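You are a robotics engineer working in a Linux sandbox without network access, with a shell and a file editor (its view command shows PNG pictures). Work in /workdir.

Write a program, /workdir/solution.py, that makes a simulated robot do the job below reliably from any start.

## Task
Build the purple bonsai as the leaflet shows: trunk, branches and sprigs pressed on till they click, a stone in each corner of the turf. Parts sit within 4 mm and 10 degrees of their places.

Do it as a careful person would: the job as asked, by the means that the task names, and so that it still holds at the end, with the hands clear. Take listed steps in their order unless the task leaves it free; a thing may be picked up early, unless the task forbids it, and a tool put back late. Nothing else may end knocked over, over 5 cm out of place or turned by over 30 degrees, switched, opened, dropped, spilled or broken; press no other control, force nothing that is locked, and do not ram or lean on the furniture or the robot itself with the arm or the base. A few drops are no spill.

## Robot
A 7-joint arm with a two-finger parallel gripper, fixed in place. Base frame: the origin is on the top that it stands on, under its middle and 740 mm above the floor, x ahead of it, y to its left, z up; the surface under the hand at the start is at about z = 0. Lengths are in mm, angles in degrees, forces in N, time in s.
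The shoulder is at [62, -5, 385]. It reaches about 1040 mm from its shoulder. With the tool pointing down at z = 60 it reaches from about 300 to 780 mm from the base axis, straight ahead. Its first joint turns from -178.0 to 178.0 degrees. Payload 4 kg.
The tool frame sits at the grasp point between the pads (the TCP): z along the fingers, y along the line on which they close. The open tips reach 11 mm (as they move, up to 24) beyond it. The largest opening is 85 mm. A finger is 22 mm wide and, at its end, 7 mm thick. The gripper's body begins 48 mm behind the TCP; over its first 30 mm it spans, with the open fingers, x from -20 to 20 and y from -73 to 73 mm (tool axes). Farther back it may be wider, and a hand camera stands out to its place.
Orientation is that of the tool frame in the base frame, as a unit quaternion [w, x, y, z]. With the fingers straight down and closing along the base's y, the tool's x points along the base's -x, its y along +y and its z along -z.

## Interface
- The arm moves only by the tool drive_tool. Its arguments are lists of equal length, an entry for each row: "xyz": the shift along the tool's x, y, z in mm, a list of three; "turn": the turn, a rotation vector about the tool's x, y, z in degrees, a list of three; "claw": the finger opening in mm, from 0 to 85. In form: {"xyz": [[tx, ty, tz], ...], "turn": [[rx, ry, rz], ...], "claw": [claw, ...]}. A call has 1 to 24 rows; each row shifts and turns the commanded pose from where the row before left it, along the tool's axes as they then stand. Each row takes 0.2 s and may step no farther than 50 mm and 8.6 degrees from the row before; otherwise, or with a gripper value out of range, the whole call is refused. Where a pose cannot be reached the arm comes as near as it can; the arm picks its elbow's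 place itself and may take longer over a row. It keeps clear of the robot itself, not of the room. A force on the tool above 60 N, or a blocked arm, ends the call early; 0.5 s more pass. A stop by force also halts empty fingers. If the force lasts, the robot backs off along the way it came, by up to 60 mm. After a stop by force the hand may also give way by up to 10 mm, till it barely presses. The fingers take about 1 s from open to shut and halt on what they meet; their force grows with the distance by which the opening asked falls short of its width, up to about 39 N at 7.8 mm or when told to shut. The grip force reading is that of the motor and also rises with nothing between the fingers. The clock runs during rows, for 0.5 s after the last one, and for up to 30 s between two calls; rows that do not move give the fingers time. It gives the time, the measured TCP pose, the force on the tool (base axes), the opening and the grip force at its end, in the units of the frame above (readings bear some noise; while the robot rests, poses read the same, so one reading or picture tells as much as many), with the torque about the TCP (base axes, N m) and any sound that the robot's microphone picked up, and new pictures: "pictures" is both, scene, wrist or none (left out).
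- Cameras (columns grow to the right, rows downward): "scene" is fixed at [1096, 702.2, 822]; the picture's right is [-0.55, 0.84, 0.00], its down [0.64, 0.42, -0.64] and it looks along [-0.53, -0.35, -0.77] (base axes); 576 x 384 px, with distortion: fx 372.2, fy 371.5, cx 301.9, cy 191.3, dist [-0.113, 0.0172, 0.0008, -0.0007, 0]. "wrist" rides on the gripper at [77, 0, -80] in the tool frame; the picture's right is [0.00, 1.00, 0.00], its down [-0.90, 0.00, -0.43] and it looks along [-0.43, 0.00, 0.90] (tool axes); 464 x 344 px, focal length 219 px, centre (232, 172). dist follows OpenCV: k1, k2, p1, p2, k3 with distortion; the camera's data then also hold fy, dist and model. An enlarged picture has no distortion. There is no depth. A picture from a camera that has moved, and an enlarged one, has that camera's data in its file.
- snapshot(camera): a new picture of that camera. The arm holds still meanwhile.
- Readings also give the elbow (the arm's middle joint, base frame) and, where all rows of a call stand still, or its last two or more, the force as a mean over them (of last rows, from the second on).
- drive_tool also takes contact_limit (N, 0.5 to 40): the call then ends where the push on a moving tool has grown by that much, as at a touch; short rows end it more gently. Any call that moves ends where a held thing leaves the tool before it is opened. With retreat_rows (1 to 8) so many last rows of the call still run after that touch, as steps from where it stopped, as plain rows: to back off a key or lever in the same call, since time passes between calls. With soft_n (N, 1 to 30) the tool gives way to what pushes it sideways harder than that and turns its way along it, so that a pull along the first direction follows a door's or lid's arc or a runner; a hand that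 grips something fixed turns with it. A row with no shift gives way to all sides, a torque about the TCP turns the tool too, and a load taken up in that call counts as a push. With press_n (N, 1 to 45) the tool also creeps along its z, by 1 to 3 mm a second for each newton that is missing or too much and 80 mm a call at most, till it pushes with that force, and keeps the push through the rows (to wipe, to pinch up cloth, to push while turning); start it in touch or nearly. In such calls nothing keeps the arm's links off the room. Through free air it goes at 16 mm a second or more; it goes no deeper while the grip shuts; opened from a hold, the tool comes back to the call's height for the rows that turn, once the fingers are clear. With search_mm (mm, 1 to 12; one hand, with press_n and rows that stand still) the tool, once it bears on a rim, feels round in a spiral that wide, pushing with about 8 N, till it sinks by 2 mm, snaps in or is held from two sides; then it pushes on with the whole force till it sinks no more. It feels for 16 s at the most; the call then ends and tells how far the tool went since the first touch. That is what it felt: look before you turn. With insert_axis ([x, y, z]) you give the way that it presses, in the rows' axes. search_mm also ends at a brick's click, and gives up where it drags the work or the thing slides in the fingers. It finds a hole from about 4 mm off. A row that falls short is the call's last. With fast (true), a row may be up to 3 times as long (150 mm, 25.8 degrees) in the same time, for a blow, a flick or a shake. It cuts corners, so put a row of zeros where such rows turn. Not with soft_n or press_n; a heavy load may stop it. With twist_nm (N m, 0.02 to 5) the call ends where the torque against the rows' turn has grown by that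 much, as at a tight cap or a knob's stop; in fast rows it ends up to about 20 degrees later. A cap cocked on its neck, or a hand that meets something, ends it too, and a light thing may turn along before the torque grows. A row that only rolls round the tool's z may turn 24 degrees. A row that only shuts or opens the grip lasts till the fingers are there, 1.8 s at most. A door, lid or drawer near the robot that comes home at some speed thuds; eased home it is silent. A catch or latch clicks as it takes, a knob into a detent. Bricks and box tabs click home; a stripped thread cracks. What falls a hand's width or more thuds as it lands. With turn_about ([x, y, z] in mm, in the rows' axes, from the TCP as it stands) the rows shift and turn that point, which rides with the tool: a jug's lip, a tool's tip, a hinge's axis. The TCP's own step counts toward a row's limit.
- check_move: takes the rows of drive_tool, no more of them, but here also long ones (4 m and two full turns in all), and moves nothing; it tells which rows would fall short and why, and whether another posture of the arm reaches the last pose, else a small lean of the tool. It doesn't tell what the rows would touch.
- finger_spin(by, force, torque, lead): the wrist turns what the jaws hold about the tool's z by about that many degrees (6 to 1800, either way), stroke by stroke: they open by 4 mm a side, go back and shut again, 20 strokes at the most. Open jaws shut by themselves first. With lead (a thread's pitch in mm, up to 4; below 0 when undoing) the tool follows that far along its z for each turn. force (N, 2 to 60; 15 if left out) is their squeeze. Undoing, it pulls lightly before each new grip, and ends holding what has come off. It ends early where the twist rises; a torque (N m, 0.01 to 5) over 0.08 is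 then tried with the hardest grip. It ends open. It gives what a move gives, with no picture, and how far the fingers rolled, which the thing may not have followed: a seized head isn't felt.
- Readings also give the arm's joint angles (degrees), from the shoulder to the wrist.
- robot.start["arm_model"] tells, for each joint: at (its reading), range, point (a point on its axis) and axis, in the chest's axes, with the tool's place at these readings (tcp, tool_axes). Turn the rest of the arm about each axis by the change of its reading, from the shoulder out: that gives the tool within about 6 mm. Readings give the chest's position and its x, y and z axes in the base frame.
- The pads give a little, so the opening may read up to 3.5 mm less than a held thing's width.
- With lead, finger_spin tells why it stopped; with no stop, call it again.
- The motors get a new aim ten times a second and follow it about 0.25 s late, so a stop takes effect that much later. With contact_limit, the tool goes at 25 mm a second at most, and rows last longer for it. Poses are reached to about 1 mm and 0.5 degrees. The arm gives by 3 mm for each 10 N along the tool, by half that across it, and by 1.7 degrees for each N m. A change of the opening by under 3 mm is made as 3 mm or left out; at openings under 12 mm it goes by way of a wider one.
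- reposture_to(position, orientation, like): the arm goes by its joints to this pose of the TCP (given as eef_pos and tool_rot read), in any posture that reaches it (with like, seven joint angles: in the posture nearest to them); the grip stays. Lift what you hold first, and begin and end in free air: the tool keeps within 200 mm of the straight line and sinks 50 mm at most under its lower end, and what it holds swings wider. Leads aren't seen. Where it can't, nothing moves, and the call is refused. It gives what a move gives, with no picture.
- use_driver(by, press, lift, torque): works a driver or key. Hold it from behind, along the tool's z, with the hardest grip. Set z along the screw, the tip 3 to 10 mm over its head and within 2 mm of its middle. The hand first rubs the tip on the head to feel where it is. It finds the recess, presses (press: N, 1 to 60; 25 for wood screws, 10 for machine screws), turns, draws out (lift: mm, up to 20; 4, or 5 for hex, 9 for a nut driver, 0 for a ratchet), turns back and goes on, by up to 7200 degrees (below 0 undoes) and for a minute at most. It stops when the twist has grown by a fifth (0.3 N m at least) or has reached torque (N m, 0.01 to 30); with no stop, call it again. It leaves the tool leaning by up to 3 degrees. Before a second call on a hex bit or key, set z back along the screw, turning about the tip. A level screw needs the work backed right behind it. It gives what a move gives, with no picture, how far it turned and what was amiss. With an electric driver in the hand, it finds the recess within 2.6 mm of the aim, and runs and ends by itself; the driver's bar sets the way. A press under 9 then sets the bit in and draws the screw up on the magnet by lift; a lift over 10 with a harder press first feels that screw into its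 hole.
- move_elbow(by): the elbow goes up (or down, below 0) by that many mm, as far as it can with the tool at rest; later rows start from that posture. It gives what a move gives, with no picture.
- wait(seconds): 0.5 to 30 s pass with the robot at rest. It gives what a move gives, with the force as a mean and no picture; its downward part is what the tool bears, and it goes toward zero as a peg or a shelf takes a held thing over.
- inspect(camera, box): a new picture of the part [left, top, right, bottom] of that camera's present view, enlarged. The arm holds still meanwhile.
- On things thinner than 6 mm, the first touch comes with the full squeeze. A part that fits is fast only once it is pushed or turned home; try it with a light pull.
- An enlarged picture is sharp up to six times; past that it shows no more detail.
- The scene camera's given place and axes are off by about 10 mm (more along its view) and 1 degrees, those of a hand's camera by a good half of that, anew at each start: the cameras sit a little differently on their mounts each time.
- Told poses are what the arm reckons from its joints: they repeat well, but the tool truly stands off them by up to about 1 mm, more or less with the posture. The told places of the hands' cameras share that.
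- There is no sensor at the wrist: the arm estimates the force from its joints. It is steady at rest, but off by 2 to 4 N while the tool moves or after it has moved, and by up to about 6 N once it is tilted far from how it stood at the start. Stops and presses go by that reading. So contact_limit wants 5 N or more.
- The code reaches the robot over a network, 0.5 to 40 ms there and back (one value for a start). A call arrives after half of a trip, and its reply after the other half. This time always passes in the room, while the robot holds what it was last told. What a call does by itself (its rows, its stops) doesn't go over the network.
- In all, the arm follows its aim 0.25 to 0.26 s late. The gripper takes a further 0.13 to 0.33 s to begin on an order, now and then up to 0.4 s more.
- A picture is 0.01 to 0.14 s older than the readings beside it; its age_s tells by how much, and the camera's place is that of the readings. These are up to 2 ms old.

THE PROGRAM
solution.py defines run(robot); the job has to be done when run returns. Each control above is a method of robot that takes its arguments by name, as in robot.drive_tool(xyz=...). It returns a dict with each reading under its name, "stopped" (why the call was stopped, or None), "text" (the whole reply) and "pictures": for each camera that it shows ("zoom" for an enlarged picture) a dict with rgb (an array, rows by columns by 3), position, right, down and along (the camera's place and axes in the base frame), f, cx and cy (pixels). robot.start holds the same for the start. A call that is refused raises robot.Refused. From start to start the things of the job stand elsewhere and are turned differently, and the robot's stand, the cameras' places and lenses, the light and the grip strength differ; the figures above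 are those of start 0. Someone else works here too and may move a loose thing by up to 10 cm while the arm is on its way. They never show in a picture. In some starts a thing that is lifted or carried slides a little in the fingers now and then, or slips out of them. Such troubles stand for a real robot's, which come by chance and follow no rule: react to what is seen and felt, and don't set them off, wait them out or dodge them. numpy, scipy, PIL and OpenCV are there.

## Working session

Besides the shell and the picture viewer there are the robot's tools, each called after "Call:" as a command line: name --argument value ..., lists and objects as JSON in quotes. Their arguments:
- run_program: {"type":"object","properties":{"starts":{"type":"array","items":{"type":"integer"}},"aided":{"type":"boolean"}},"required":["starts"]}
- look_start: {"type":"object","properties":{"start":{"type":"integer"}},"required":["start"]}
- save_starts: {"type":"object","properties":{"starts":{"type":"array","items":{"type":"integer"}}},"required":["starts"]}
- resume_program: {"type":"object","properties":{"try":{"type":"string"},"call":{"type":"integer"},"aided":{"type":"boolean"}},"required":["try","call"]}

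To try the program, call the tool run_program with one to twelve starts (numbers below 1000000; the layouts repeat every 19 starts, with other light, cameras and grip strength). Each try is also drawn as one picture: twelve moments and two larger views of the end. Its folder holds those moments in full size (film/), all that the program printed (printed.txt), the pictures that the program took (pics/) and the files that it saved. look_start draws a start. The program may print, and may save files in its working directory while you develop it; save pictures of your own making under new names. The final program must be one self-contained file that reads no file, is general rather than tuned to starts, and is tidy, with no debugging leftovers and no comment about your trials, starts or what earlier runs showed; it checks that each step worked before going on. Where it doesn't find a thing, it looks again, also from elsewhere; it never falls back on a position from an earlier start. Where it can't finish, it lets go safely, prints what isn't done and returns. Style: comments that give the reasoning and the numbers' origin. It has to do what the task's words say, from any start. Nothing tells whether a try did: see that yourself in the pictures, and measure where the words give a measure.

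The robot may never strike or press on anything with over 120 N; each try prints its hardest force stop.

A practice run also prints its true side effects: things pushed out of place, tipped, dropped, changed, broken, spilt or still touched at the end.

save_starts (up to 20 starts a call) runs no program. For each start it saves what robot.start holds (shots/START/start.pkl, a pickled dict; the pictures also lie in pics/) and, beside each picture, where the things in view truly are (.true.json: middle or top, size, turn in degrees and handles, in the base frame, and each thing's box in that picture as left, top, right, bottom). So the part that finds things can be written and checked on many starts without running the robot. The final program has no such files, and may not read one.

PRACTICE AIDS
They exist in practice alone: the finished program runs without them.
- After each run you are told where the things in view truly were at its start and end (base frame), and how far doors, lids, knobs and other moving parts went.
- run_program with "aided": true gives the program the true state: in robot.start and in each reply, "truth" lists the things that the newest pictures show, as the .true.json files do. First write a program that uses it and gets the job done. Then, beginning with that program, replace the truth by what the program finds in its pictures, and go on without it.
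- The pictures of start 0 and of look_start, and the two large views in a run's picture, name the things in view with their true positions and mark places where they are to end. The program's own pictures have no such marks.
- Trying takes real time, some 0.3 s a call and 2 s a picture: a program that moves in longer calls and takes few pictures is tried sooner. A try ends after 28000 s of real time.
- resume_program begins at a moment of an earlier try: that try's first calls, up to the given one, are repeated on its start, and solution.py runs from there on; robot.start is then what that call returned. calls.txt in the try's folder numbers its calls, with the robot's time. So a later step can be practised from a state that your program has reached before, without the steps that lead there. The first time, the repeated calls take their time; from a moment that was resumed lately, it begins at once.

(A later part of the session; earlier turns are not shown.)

```bash
cd /workdir && ls && wc -l src/*.py && cat build.sh
```

```text
__pycache__
build.sh
dev.py
exp
mont.py
pics
runs
shots
solution.py
src
start0
tmp
   99 src/00_head.py
   17 src/05_dev.py
   93 src/10_kin.py
  308 src/20_vision.py
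   68 src/30_hand.py
   42 src/39_limbs.py
  201 src/40_parts.py
  167 src/50_plan.py
  114 src/60_arm.py
   73 src/70_find.py
 1182 total
#!/bin/bash
# ./build.sh [extra files]: all of src/ (plus extras) -> solution.py ; FINAL=1 strips the DEV lines
cd /workdir; cat src/*.py "$@" > solution.py
if [ -n "$FINAL" ]; then sed -i '/# DEV$/d' solution.py; fi
python3 -m py_compile solution.py && wc -l solution.py
```

```bash
cd /workdir && cat src/00_head.py src/05_dev.py src/10_kin.py src/20_vision.py
```

```text
from functools import cached_property, lru_cache

import cv2
import numpy as np
from scipy import ndimage
from scipy.optimize import least_squares
from scipy.sparse.csgraph import dijkstra
from scipy.spatial import ConvexHull, cKDTree
from scipy.spatial.transform import Rotation

# ---------------------------------------------------------------- geometry
# Poses are 4 x 4 matrices, lengths mm, angles degrees unless said otherwise.

EX, EY, UP = np.eye(3)


def unit(v):
    v = np.asarray(v, float)
    return v / np.maximum(np.linalg.norm(v, axis=-1, keepdims=True), 1e-12)


def norm(v):
    return np.linalg.norm(v, axis=-1)


def rot(vector):
    """Rotation matrix of a rotation vector in degrees."""
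    return Rotation.from_rotvec(np.radians(vector)).as_matrix()


def rotvec(matrix):
    return np.degrees(Rotation.from_matrix(matrix).as_rotvec())


def pose(place=(0, 0, 0), axes=np.eye(3)):
    place, axes = np.asarray(place, float), np.asarray(axes, float)
    out = np.zeros(np.broadcast_shapes(place.shape[:-1], axes.shape[:-2]) + (4, 4))
    out[..., :3, :3], out[..., :3, 3], out[..., 3, 3] = axes, place, 1
    return out


def inv(T):
    back = np.swapaxes(T[..., :3, :3], -1, -2)
    return pose(-(back @ T[..., :3, 3:])[..., 0], back)


def apply(T, points):
    """Points (n x 3, or one) carried by a pose or by a stack of poses."""
    points = np.asarray(points, float)
    if points.ndim == 1:
        return T[..., :3, :3] @ points + T[..., :3, 3]
    return points @ np.swapaxes(T[..., :3, :3], -1, -2) + T[..., None, :3, 3]


def shifted(T, by):
    return pose(T[..., :3, 3] + by, T[..., :3, :3])


def nudged(T, six, about=None):
    """T shifted by six[:3] and turned by six[3:] (base axes) about a point, by default its origin."""
    about = T[:3, 3] if about is None else about
    turn = rot(six[3:6])
    return pose(turn @ (T[:3, 3] - about) + about + six[:3], turn @ T[:3, :3])


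def frame_zy(z, y):
    """Axes with this z, and y as near to the given one as can be."""
    z = unit(z)
    x = unit(np.cross(y, z))
    return np.stack([x, np.cross(z, x), np.broadcast_to(z, x.shape)], -1)


def heading(azimuth, elevation=0.0):
    a, e = np.broadcast_arrays(np.radians(azimuth), np.radians(elevation))
    return np.stack([np.cos(a) * np.cos(e), np.sin(a) * np.cos(e), np.sin(e)], -1)


def azimuth_of(v):
    return np.degrees(np.arctan2(v[..., 1], v[..., 0]))


def wrap(angle):
    return (angle + 180.0) % 360.0 - 180.0


def angle_between(a, b):
    return np.degrees(np.arccos(np.clip(np.sum(unit(a) * unit(b), -1), -1, 1)))


def gap(A, B):
    """Distance and angle between two poses."""
    return norm(A[:3, 3] - B[:3, 3]), norm(rotvec(A[:3, :3].T @ B[:3, :3]))


def between(A, B, share):
    turn = rotvec(A[:3, :3].T @ B[:3, :3])
    return pose(A[:3, 3] + share * (B[:3, 3] - A[:3, 3]), A[:3, :3] @ rot(share * turn))


import pickle, time, sys  # DEV
np.set_printoptions(precision=1, suppress=True, linewidth=200)  # DEV
DEV = dict(file=None, views=[], tag="", robot=None, t0=time.time())  # DEV
def log(*a):  # DEV
    if DEV["robot"] is None: return  # DEV
    if DEV["file"] is None: DEV["file"] = open("log.txt", "w")  # DEV
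    print("%4d" % (time.time() - DEV["t0"]), *a, file=DEV["file"], flush=True)  # DEV
def brief(r):  # DEV
    known = ("t:", "eef_pos", "tool_rot", "ft_force", "mean force", "moment", "grip", "joint angles", "elbow", "chest")  # DEV
    extra = " | ".join(l for l in r["text"].splitlines() if not l.startswith(known))  # DEV
    return "t%.0f %s F%s w%.1f %s" % (r["t"], r["eef_pos"], r["ft_force"], r["grip_width"], extra[:330])  # DEV
def keep(view, picture, arm):  # DEV
    view.number = len(DEV["views"]) + 1  # DEV
    DEV["views"].append(dict({k: v for k, v in picture.items() if k != "rgb"}, tool=view.tool, pose=view.pose, opening=arm.opening, q=arm.joints, arm_tool=arm.tool, tag=DEV["tag"], sum=int(picture["rgb"].sum())))  # DEV
    log("picture", view.number, DEV["tag"], "f%d" % picture["f"])  # DEV
def save(name, thing):  # DEV
    pickle.dump(thing, open(name + ".pkl", "wb"))  # DEV
# ---------------------------------------------------------------- kinematics

def axis_turns(axis, angles):
    """Rotation matrices about one axis for an array of angles."""
    cross = np.cross(np.eye(3), axis)
    a = np.radians(angles)[..., None, None]
    return np.eye(3) + np.sin(a) * cross + (1 - np.cos(a)) * (cross @ cross)


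class Kinematics:
    """The arm of robot.start["arm_model"], brought back to its zero posture (straight up)."""

    def __init__(self, start):
        model = start["arm_model"]
        chest = pose(start["chest position"], np.array(start["chest axes"]).T)
        points = apply(chest, model["point"])
        axes = unit(np.array(model["axis"]) @ chest[:3, :3].T)
        tool = chest @ pose(model["tcp"], Rotation.from_matrix(np.array(model["tool_axes"]).T).as_matrix())
        for j, angle in enumerate(model["at"]):
            turn = rot(-angle * axes[j])
            undo = pose(points[j] - turn @ points[j], turn)
            points[j + 1:], axes[j + 1:] = apply(undo, points[j + 1:]), axes[j + 1:] @ turn.T
            tool = undo @ tool
        self.points, self.axes, self.tool = points, axes, tool
        self.low, self.high = np.array(model["range"], float).T
        self.shoulder = np.array([points[0, 0], points[0, 1], points[1, 2]])
        self.upper, self.fore = points[3, 2] - points[1, 2], points[5, 2] - points[3, 2]
        self.hand = tool[2, 3] - points[5, 2]

    def chain(self, q):
        """Tool poses, joint points and joint axes for postures q (... x 7)."""
        q = np.asarray(q, float)
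        R, p = np.eye(3), np.zeros(3)
        points, axes = [], []
        for j in range(7):
            points.append(np.broadcast_to(R @ self.points[j] + p, q.shape[:-1] + (3,)))
            axes.append(np.broadcast_to(R @ self.axes[j], q.shape[:-1] + (3,)))
            R = R @ axis_turns(self.axes[j], q[..., j])
            p = points[-1] - R @ self.points[j]
        return pose(p, R) @ self.tool, np.stack(points, -2), np.stack(axes, -2)

    def forward(self, q):
        return self.chain(q)[0]

    def refine(self, T, q, rounds=6):
        """The postures nearest to q that reach T (damped Newton), and by how many mm they miss."""
        q = np.array(q, float)
        for step in range(rounds + 1):
            now, points, axes = self.chain(q)
            turn = 0.5 * np.cross(now[..., :3, :3], T[..., :3, :3], axis=-2).sum(-1)
            error = np.concatenate([T[..., :3, 3] - now[..., :3, 3], 300 * turn], -1)  # 300 mm weigh as 1 rad
            if step == rounds:
                return q, norm(error)
            J = np.concatenate([np.cross(axes, now[..., None, :3, 3] - points), 300 * axes], -1)
            Jt = np.swapaxes(J, -1, -2)
            move = (J @ np.linalg.solve(Jt @ J + 100 * np.eye(6), error[..., None]))[..., 0]
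            q = np.clip(q + np.clip(np.degrees(move), -15, 15), self.low, self.high)

    def postures(self, T, swivels=(0, -25, 25, -50, 50)):
        """Closed-form postures (poses x swivels*2 x 7) of the arm without its 12 mm link offsets,
        for elbows swung so far from straight up and both wrist flips; NaN where out of reach."""
        reach = T[:, :3, 3] - self.hand * T[:, :3, 2] - self.shoulder
        d = norm(reach)
        bend = (d ** 2 - self.upper ** 2 - self.fore ** 2) / (2 * self.upper * self.fore)
        q4 = np.arccos(np.where(np.abs(bend) < 1, bend, np.nan))[:, None]
        lift = np.arctan2(self.fore * np.sin(q4), self.upper + self.fore * np.cos(q4))[..., None]
        line = unit(reach)[:, None]
        side = unit(np.cross(UP, line))
        s = np.radians(swivels)[None, :, None]
        hinge = np.cos(s) * side - np.sin(s) * np.cross(line, side)
        upper = np.cos(lift) * line + np.sin(lift) * np.cross(line, hinge)
        elbow = np.stack([np.cross(hinge, upper), hinge, upper], -1)
        # Of the shoulder's two solutions, the one whose first joint faces the wrist.
        sign = np.where(np.sum(upper[..., :2] * line[..., :2], -1) < 0, -1.0, 1.0)
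        q1, q2, q3 = self.euler(elbow, sign)
        wrist = np.swapaxes(elbow @ axis_turns(EY, np.degrees(q4)), -1, -2) @ (T[:, None, :3, :3] @ self.tool[:3, :3].T)
        out = []
        for flip in (1.0, -1.0):
            q5, q6, q7 = self.euler(wrist, flip)
            out.append(np.stack([q1, q2, -q3, np.broadcast_to(q4, q1.shape), -q5, q6, -q7], -1))
        return np.degrees(np.concatenate(out, 1))

    @staticmethod
    def euler(R, sign):
        """Angles of R = Rz Ry Rz, the middle one with the given sign."""
        return (np.arctan2(sign * R[..., 1, 2], sign * R[..., 0, 2]), sign * np.arccos(np.clip(R[..., 2, 2], -1, 1)),
                np.arctan2(sign * R[..., 2, 1], -sign * R[..., 2, 0]))

    def slack(self, q):
        """Degrees left to the nearest joint limit; NaN postures get a large negative value."""
        return np.nan_to_num(np.minimum(q - self.low, self.high - q).min(-1), nan=-999)


# ---------------------------------------------------------------- pictures and model fitting

# The hand camera's nominal place and axes (right, down, along) in the tool frame, from the robot's description.
NOMINAL_MOUNT = pose([77, 0, -80], frame_zy([-0.4305, 0, 0.9026], [-0.9026, 0, -0.4305]))

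# For each colour, the mix of red, green and blue that drops across its outline against wood, turf or black.
COLOUR_MIX = {
    "black": (-0.7, -0.3, 0), "white": (0, 0.2, 0.8), "grey": (0.5, 0, 0.5), "green": (-1.0, 1.3, -0.3),
    "red": (0.8, -1.0, 0.2), "yellow": (0.4, 0.6, -1.2), "blue": (-0.7, 0, 0.7), "lilac": (0.2, -1.5, 1.3),
    "hidden": (0, 0, 0),  # hides what is behind it, but its own outline is not trusted
}
COLOURS = list(COLOUR_MIX)


def colour_masks(rgb):
    """How far each pixel is inside each colour class. Ratios of channels stand changes of light: the wood has
    red : green : blue of about 1 : 0.83 : 0.61, its shadows are browner, and white has 1 : 0.97 : 0.9."""
    r, g, b = cv2.split(cv2.GaussianBlur(rgb, (0, 0), 0.6) + 5)
    bright = max(np.percentile(r[::4, ::4], 85), 150)
    warm = (b / r)[::4, ::4][(r > 0.6 * bright)[::4, ::4]]
    warm = warm[(warm > 0.45) & (warm < 0.76)]
    pale = 1.25 * np.clip(np.median(warm) if warm.size > 300 else 0.62, 0.57, 0.68)  # between wood and white, in this light
    return dict(
        white=np.minimum.reduce([(b / r - pale) / 0.04, (r / g - 0.87) / 0.04, (g / bright - 0.55) / 0.08]),
        black=np.minimum((0.55 - r / bright) / 0.08, (0.3 * r + 4 - np.abs(r - b)) / 5),
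        wood=np.minimum.reduce([(pale - b / r) / 0.04, (1 - g / r) / 0.03, (g / r - 0.6) / 0.05, (r / bright - 0.4) / 0.08]),
        lilac=(np.minimum(r, b) / g - 1.1) / 0.07,
        green=(g / np.maximum(r, b) - 1.07) / 0.07,
        red=np.minimum((r / np.maximum(g, b) - 1.85) / 0.2, (r - 60) / 15),
        yellow=np.minimum.reduce([(g / b - 2.1) / 0.25, (g / r - 0.68) / 0.04, (r - 70) / 15]),
        blue=np.minimum((b / r - 1.5) / 0.2, (g / r - 1.1) / 0.1))


class View:
    """A picture with its camera, and the body of the robot, which hides things in it. The hand camera's views
    also know the tool pose they were taken from."""

    def __init__(self, picture, screen, tool=None, mount=None):
        self.rgb = picture["rgb"].astype(np.float32)
        self.size = np.array(self.rgb.shape[1::-1])
        self.focal = np.array([picture["f"], picture.get("fy", picture["f"])])
        self.centre = np.array([picture["cx"], picture["cy"]]) - 0.5  # told from the corner of the first pixel
        self.dist = np.array(picture.get("dist", [0] * 5), float)
        self.tool, self.screen = tool, screen
        self.pose = told_camera(picture) if tool is None else tool @ mount
        self.masks = {}

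    def mask(self, colour):
        """A picture that is 1 where the colour is, -1 where it is not, and 0 where the robot hides the view."""
        if not self.masks:
            label = paint(self, [self.screen])[0]
            self.masks = {name: np.clip(value, -1, 1) * (label < 0) for name, value in colour_masks(self.rgb).items()}
        return self.masks[colour]

    def probe(self, colour, points):
        """The colour's mask at these points; 0 outside the picture."""
        pixels, depth = self.project(points)
        return sample(self.mask(colour), pixels, 0) * (depth > 5)

    def blobs(self, colour, least=3):
        """Middles and areas of the patches of a colour, the largest first."""
        _, _, stats, middles = cv2.connectedComponentsWithStats((self.mask(colour) > 0).astype(np.uint8))
        order = 1 + np.argsort(-stats[1:, cv2.CC_STAT_AREA])
        order = order[stats[order, cv2.CC_STAT_AREA] >= least]
        return middles[order], stats[order, cv2.CC_STAT_AREA]

    def project(self, points):
        """Pixels and depths of points."""
        local = (points - self.pose[:3, 3]) @ self.pose[:3, :3]
        depth = local[..., 2]
        flat = local[..., :2] / np.maximum(depth, 1.0)[..., None]
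        if self.dist.any():
            r2 = np.minimum(np.sum(flat ** 2, -1, keepdims=True), 2.0)
            flat = flat * (1 + self.dist[0] * r2 + self.dist[1] * r2 ** 2)
        return flat * self.focal + self.centre, depth

    def rays(self, pixels):
        bent = (np.asarray(pixels, float) - self.centre) / self.focal
        flat = bent
        for _ in range(8 if self.dist.any() else 0):
            r2 = np.sum(flat ** 2, -1, keepdims=True)
            flat = bent / (1 + self.dist[0] * r2 + self.dist[1] * r2 ** 2)
        return unit(np.concatenate([flat, np.ones_like(flat[..., :1])], -1) @ self.pose[:3, :3].T)

    def on_level(self, pixels, z):
        """Where the rays of these pixels meet the level z."""
        rays = self.rays(pixels)
        return self.pose[:3, 3] + rays * ((z - self.pose[2, 3]) / np.minimum(rays[..., 2], -0.02))[..., None]

    def shows(self, points, border=2):
        pixels, depth = self.project(points)
        return (depth > 5) & np.all((pixels >= border) & (pixels <= self.size - 1 - border), -1)


def told_camera(picture):
    axes = np.stack([picture["right"], picture["down"], picture["along"]], 1)
    return pose(picture["position"], Rotation.from_matrix(axes).as_matrix())


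def sample(image, pixels, outside=None):
    """The image's values at pixel positions of any shape, interpolated."""
    flat = np.ascontiguousarray(np.clip(pixels, -1e4, 1e4), np.float32).reshape(-1, 2)
    width = 1024  # remap wants a two-dimensional map of moderate size
    grid = np.zeros((len(flat) // width + 1, width, 2), np.float32)
    grid.reshape(-1, 2)[:len(flat)] = flat
    mode = dict(borderMode=cv2.BORDER_REPLICATE) if outside is None else dict(borderValue=(outside,) * 4)
    values = cv2.remap(image, grid, None, cv2.INTER_LINEAR, **mode)
    return values.reshape((-1,) + image.shape[2:])[:len(flat)].reshape(pixels.shape[:-1] + image.shape[2:])


def ring(centre, radius, count=32):
    return np.asarray(centre, float) + radius * heading(np.arange(count) * 360.0 / count)


def drum(x, y, low, high, radius, top_radius=None, count=32):
    """The corners of an upright cylinder or cone."""
    return np.vstack([ring([x, y, low], radius, count), ring([x, y, high], top_radius or radius, count)])


def block(xs, ys, zs):
    return np.array([[x, y, z] for x in xs for y in ys for z in zs], float)


class Shape:
    """What a thing looks like: convex solids (colour, corners) and black limbs, chains of balls (x, y, z, radius)."""

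    def __init__(self, solids, limbs=()):
        self.solids = [(COLOURS.index(colour), np.asarray(corners, float)) for colour, corners in solids]
        self.limbs = [np.asarray(limb, float) for limb in limbs]

    def pieces(self, eye):
        """Convex pieces (colour, corners) that have the thing's outline as seen from this point of its frame."""
        out = list(self.solids)
        circle = ring([0, 0, 0], 1.0, 16)
        for limb in self.limbs:
            facing = frame_zy(limb[:, :3] - eye, unit([0.31, 0.83, 0.47]))
            discs = limb[:, None, :3] + limb[:, 3, None, None] * (circle @ np.swapaxes(facing, 1, 2))
            out += [(COLOURS.index("black"), discs[k:k + 2].reshape(-1, 3)) for k in range(len(limb) - 1)]
        return out


class Body:
    """A shape at a pose: in the base frame or, if held, in the tool frame. A fit may move it by about `play`
    (three shifts, three turns, one standard deviation, along its frame's parent axes); None keeps it still."""

    def __init__(self, shape, at, play=None, held=False, pivot=(0, 0, 0)):
        self.shape, self.pose, self.held, self.pivot = shape, at, held, np.array(pivot, float)
        self.play = None if play is None else np.array(play, float)
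        self.match, self.seen, self.spread = 0.0, 0, np.full(6, np.inf)

    def placed(self, view):
        return view.tool @ self.pose if self.held else self.pose


def paint(view, bodies):
    """Paints the bodies' pieces from far to near. Returns the picture of piece numbers (-1: none) and the pieces
    as (body number, piece number, colour, corners, pixels, outline's corner numbers)."""
    pieces = []
    for number, body in enumerate(bodies):
        T = body.placed(view)
        for index, (colour, corners) in enumerate(body.shape.pieces(apply(inv(T), view.pose[:3, 3]))):
            corners = apply(T, corners)
            pixels, depth = view.project(corners)
            if depth.min() > 5 and (pixels.max(0) > 0).all() and (pixels.min(0) < view.size).all():
                hull = cv2.convexHull(pixels.astype(np.float32), returnPoints=False)[:, 0]
                pieces.append((norm(corners - view.pose[:3, 3]).max(), (number, index, colour, corners, pixels, hull)))
    pieces = [piece for _, piece in sorted(pieces, key=lambda p: -p[0])]
    label = np.full(view.size[::-1], -1, np.int32)
    for k, (_, _, _, _, pixels, hull) in enumerate(pieces):
        cv2.fillConvexPoly(label, np.round(np.clip(pixels[hull], -3e4, 3e4) * 16).astype(np.int32), k, shift=4)
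    return label, pieces


def outline(view, bodies, spacing=4.0):
    """Points along the visible outlines, a few pixels apart, as a dict of arrays; None if there are none."""
    label, pieces = paint(view, bodies)
    rows = []
    for k, (number, index, colour, corners, pixels, hull) in enumerate(pieces):
        if COLOURS[colour] == "hidden" or len(hull) < 3:
            continue
        after = np.roll(hull, -1)
        side = pixels[after] - pixels[hull]
        length = norm(side)
        ends = np.cumsum(length)
        along = np.arange((k * 0.618 % 1) * spacing, ends[-1], spacing)
        edge = np.searchsorted(ends, along)
        share = 1 - (ends[edge] - along) / np.maximum(length[edge], 1e-9)
        rows.append(np.column_stack([
            corners[hull[edge]] + share[:, None] * (corners[after[edge]] - corners[hull[edge]]),
            unit(side[edge, ::-1] * [1, -1]), np.tile([number, index, colour], (len(edge), 1)),
            hull[edge], after[edge], share]))
    if not rows:
        return None
    rows = np.vstack(rows)
    rows = rows[view.shows(rows[:, :3], 5)]
    pixels, normal, colour = view.project(rows[:, :3])[0], rows[:, 3:5], rows[:, 7]
    colour_of = np.array([p[2] for p in pieces] + [-1])

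    def colour_at(offset):
        u, v = np.round(pixels + offset * normal).astype(int).T
        return colour_of[label[v, u]]

    # Only edges count that have the piece's colour on their inside and another one outside.
    outside, hidden = colour_at(1.6), COLOURS.index("hidden")
    keep = (colour_at(-1.2) == colour) & (outside != hidden) & (outside != colour) & (colour_at(3.5) != colour)
    if not keep.any():
        return None
    rows, mixes = rows[keep], np.array(list(COLOUR_MIX.values()))
    return dict(point=rows[:, :3], normal=rows[:, 3:5], body=rows[:, 5].astype(int), piece=rows[:, 6].astype(int),
                mix=mixes[rows[:, 7].astype(int)] - mixes[outside[keep]], corners=rows[:, 8:10].astype(int), share=rows[:, 10])


def measure_outline(view, bodies, reach):
    """The outline's points, each with how far outside it (pixels, within reach mm) the picture has its edge,
    how clear that edge is (0 to 1) and how that distance changes as the point moves (pixels per mm)."""
    o = outline(view, bodies)
    if o is None:
        return None
    pixels, depth = view.project(o["point"])
    o["scale"] = view.focal[0] / depth
    step = np.maximum(reach * o["scale"] / 10, 0.4)
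    ticks = np.arange(-12, 13)
    line = sample(view.rgb, pixels[:, None] + (step[:, None] * ticks)[..., None] * o["normal"][:, None])
    profile = np.einsum("nkc,nc->nk", line, o["mix"])
    drop = np.pad(profile[:, :-4] + profile[:, 1:-3] - profile[:, 3:-1] - profile[:, 4:], ((0, 0), (2, 2)), "edge") / 2
    best = np.clip(np.argmax(drop * np.exp(-0.5 * (ticks / 9) ** 2), 1), 3, 21)
    left, middle, right = (drop[np.arange(len(best)), best + k] for k in (-1, 0, 1))
    fine = np.clip(0.5 * (right - left) / np.maximum(2 * middle - left - right, 1e-3), -1, 1)
    o["offset"] = (ticks[best] + fine) * step
    o["clear"] = np.clip((middle / np.minimum(step / 0.7, 1) - 8) / 30, 0, 1)  # grain makes drops of up to 8 levels
    slope = np.sum(o["normal"] * (pixels - view.centre) / view.focal, 1)
    o["pull"] = o["scale"][:, None] * (np.column_stack([o["normal"], -slope]) @ view.pose[:3, :3].T)
    return o


def twist_rows(o, rows, about, axes=np.eye(3)):
    """How the offsets of these rows change with a shift (mm) and a turn (degrees) about a point, along given axes."""
    pull = o["pull"][rows]
    return np.hstack([pull @ axes, np.radians(np.cross(o["point"][rows] - about, pull)) @ axes])


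ARM_PLAY = np.array([0.3, 0.3, 0.3, 0.05, 0.05, 0.05])  # how far a told tool pose is off, from posture to posture
MOUNT_PLAY = np.array([6, 6, 12, 0.7, 0.7, 0.7])  # the hand camera's mounting error, from the robot's description


def fit(bodies, views, reaches=(3, 2, 1.2, 0.8, 0.6), mount=None, view_play=ARM_PLAY):
    """Moves the bodies till their outlines lie on the pictures' edges, searching less far in each round.
    Each view's tool pose may give a little. With a mount, that is fitted too and returned."""
    count = len(bodies)
    first_view = 6 * count + 6
    play = np.concatenate([np.full(6, 1e-4) if b.play is None else b.play for b in bodies]
                          + [MOUNT_PLAY if mount is not None else np.full(6, 1e-4)]
                          + [np.r_[view_play, 0.4] for _ in views])  # the last: blur fattens outlines, in pixels
    state = np.zeros(len(play))
    starts, tools = [b.pose for b in bodies], [v.tool for v in views]
    cameras = [v.pose for v in views]
    first_mount = mount
    for reach in list(reaches) + [None]:
        H, g = np.diag(play ** -2.0), -state / play ** 2
        good, seen = np.zeros(count + 1), np.zeros(count + 1)
        for k, view in enumerate(views):
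            cast = [*bodies, view.screen]
            o = measure_outline(view, cast, reach or reaches[-1])
            if o is None:
                continue
            J = np.zeros((len(o["offset"]), len(play)))
            column = first_view + 7 * k
            for number, body in enumerate(cast):
                rows = o["body"] == number
                if number < count:
                    J[rows, 6 * number:6 * number + 6] = twist_rows(
                        o, rows, apply(body.placed(view), body.pivot), view.tool[:3, :3] if body.held else np.eye(3))
                if not body.held:
                    J[rows, column:column + 6] = -twist_rows(o, rows, (cameras[k] if tools[k] is None else tools[k])[:3, 3])
            if view.tool is not None:
                J[:, 6 * count:first_view] = -twist_rows(o, slice(None), view.pose[:3, 3], view.tool[:3, :3])
            J[:, column + 6] = 1
            error = o["offset"] - state[column + 6]
            width = np.maximum(0.3 * (reach or reaches[-1]) * o["scale"], 0.5)
            weight = o["clear"] / (1 + (error / width) ** 2) ** 2 / np.maximum(width, 1.0) ** 2
            H += J.T @ (J * weight[:, None])
            g += J.T @ (weight * error)
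            np.add.at(good, o["body"], (o["clear"] > 0.2) & (np.abs(error) < np.maximum(0.55 * o["scale"], 0.9)))
            np.add.at(seen, o["body"], 1)
        if reach is None:
            break
        state += np.linalg.solve(H, g)
        for number, body in enumerate(bodies):
            body.pose = nudged(starts[number], state[6 * number:6 * number + 6], apply(starts[number], body.pivot))
        if mount is not None:
            mount = nudged(first_mount, state[6 * count:first_view])
        for k, view in enumerate(views):
            give = state[first_view + 7 * k:]
            if tools[k] is None:
                view.pose = nudged(cameras[k], give)
            else:
                view.tool = nudged(tools[k], give)
                view.pose = view.tool @ (inv(tools[k]) @ cameras[k] if mount is None else mount)
    spread = np.sqrt(np.diag(np.linalg.inv(H)))
    for number, body in enumerate(bodies):
        body.seen, body.match = int(seen[number]), good[number] / max(seen[number], 1)
        body.spread = spread[6 * number:6 * number + 6]
    for view, tool, camera in zip(views, tools, cameras):
        view.fitted = view.pose
        view.tool, view.pose = tool, camera if mount is None or tool is None else tool @ mount
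    return mount
```

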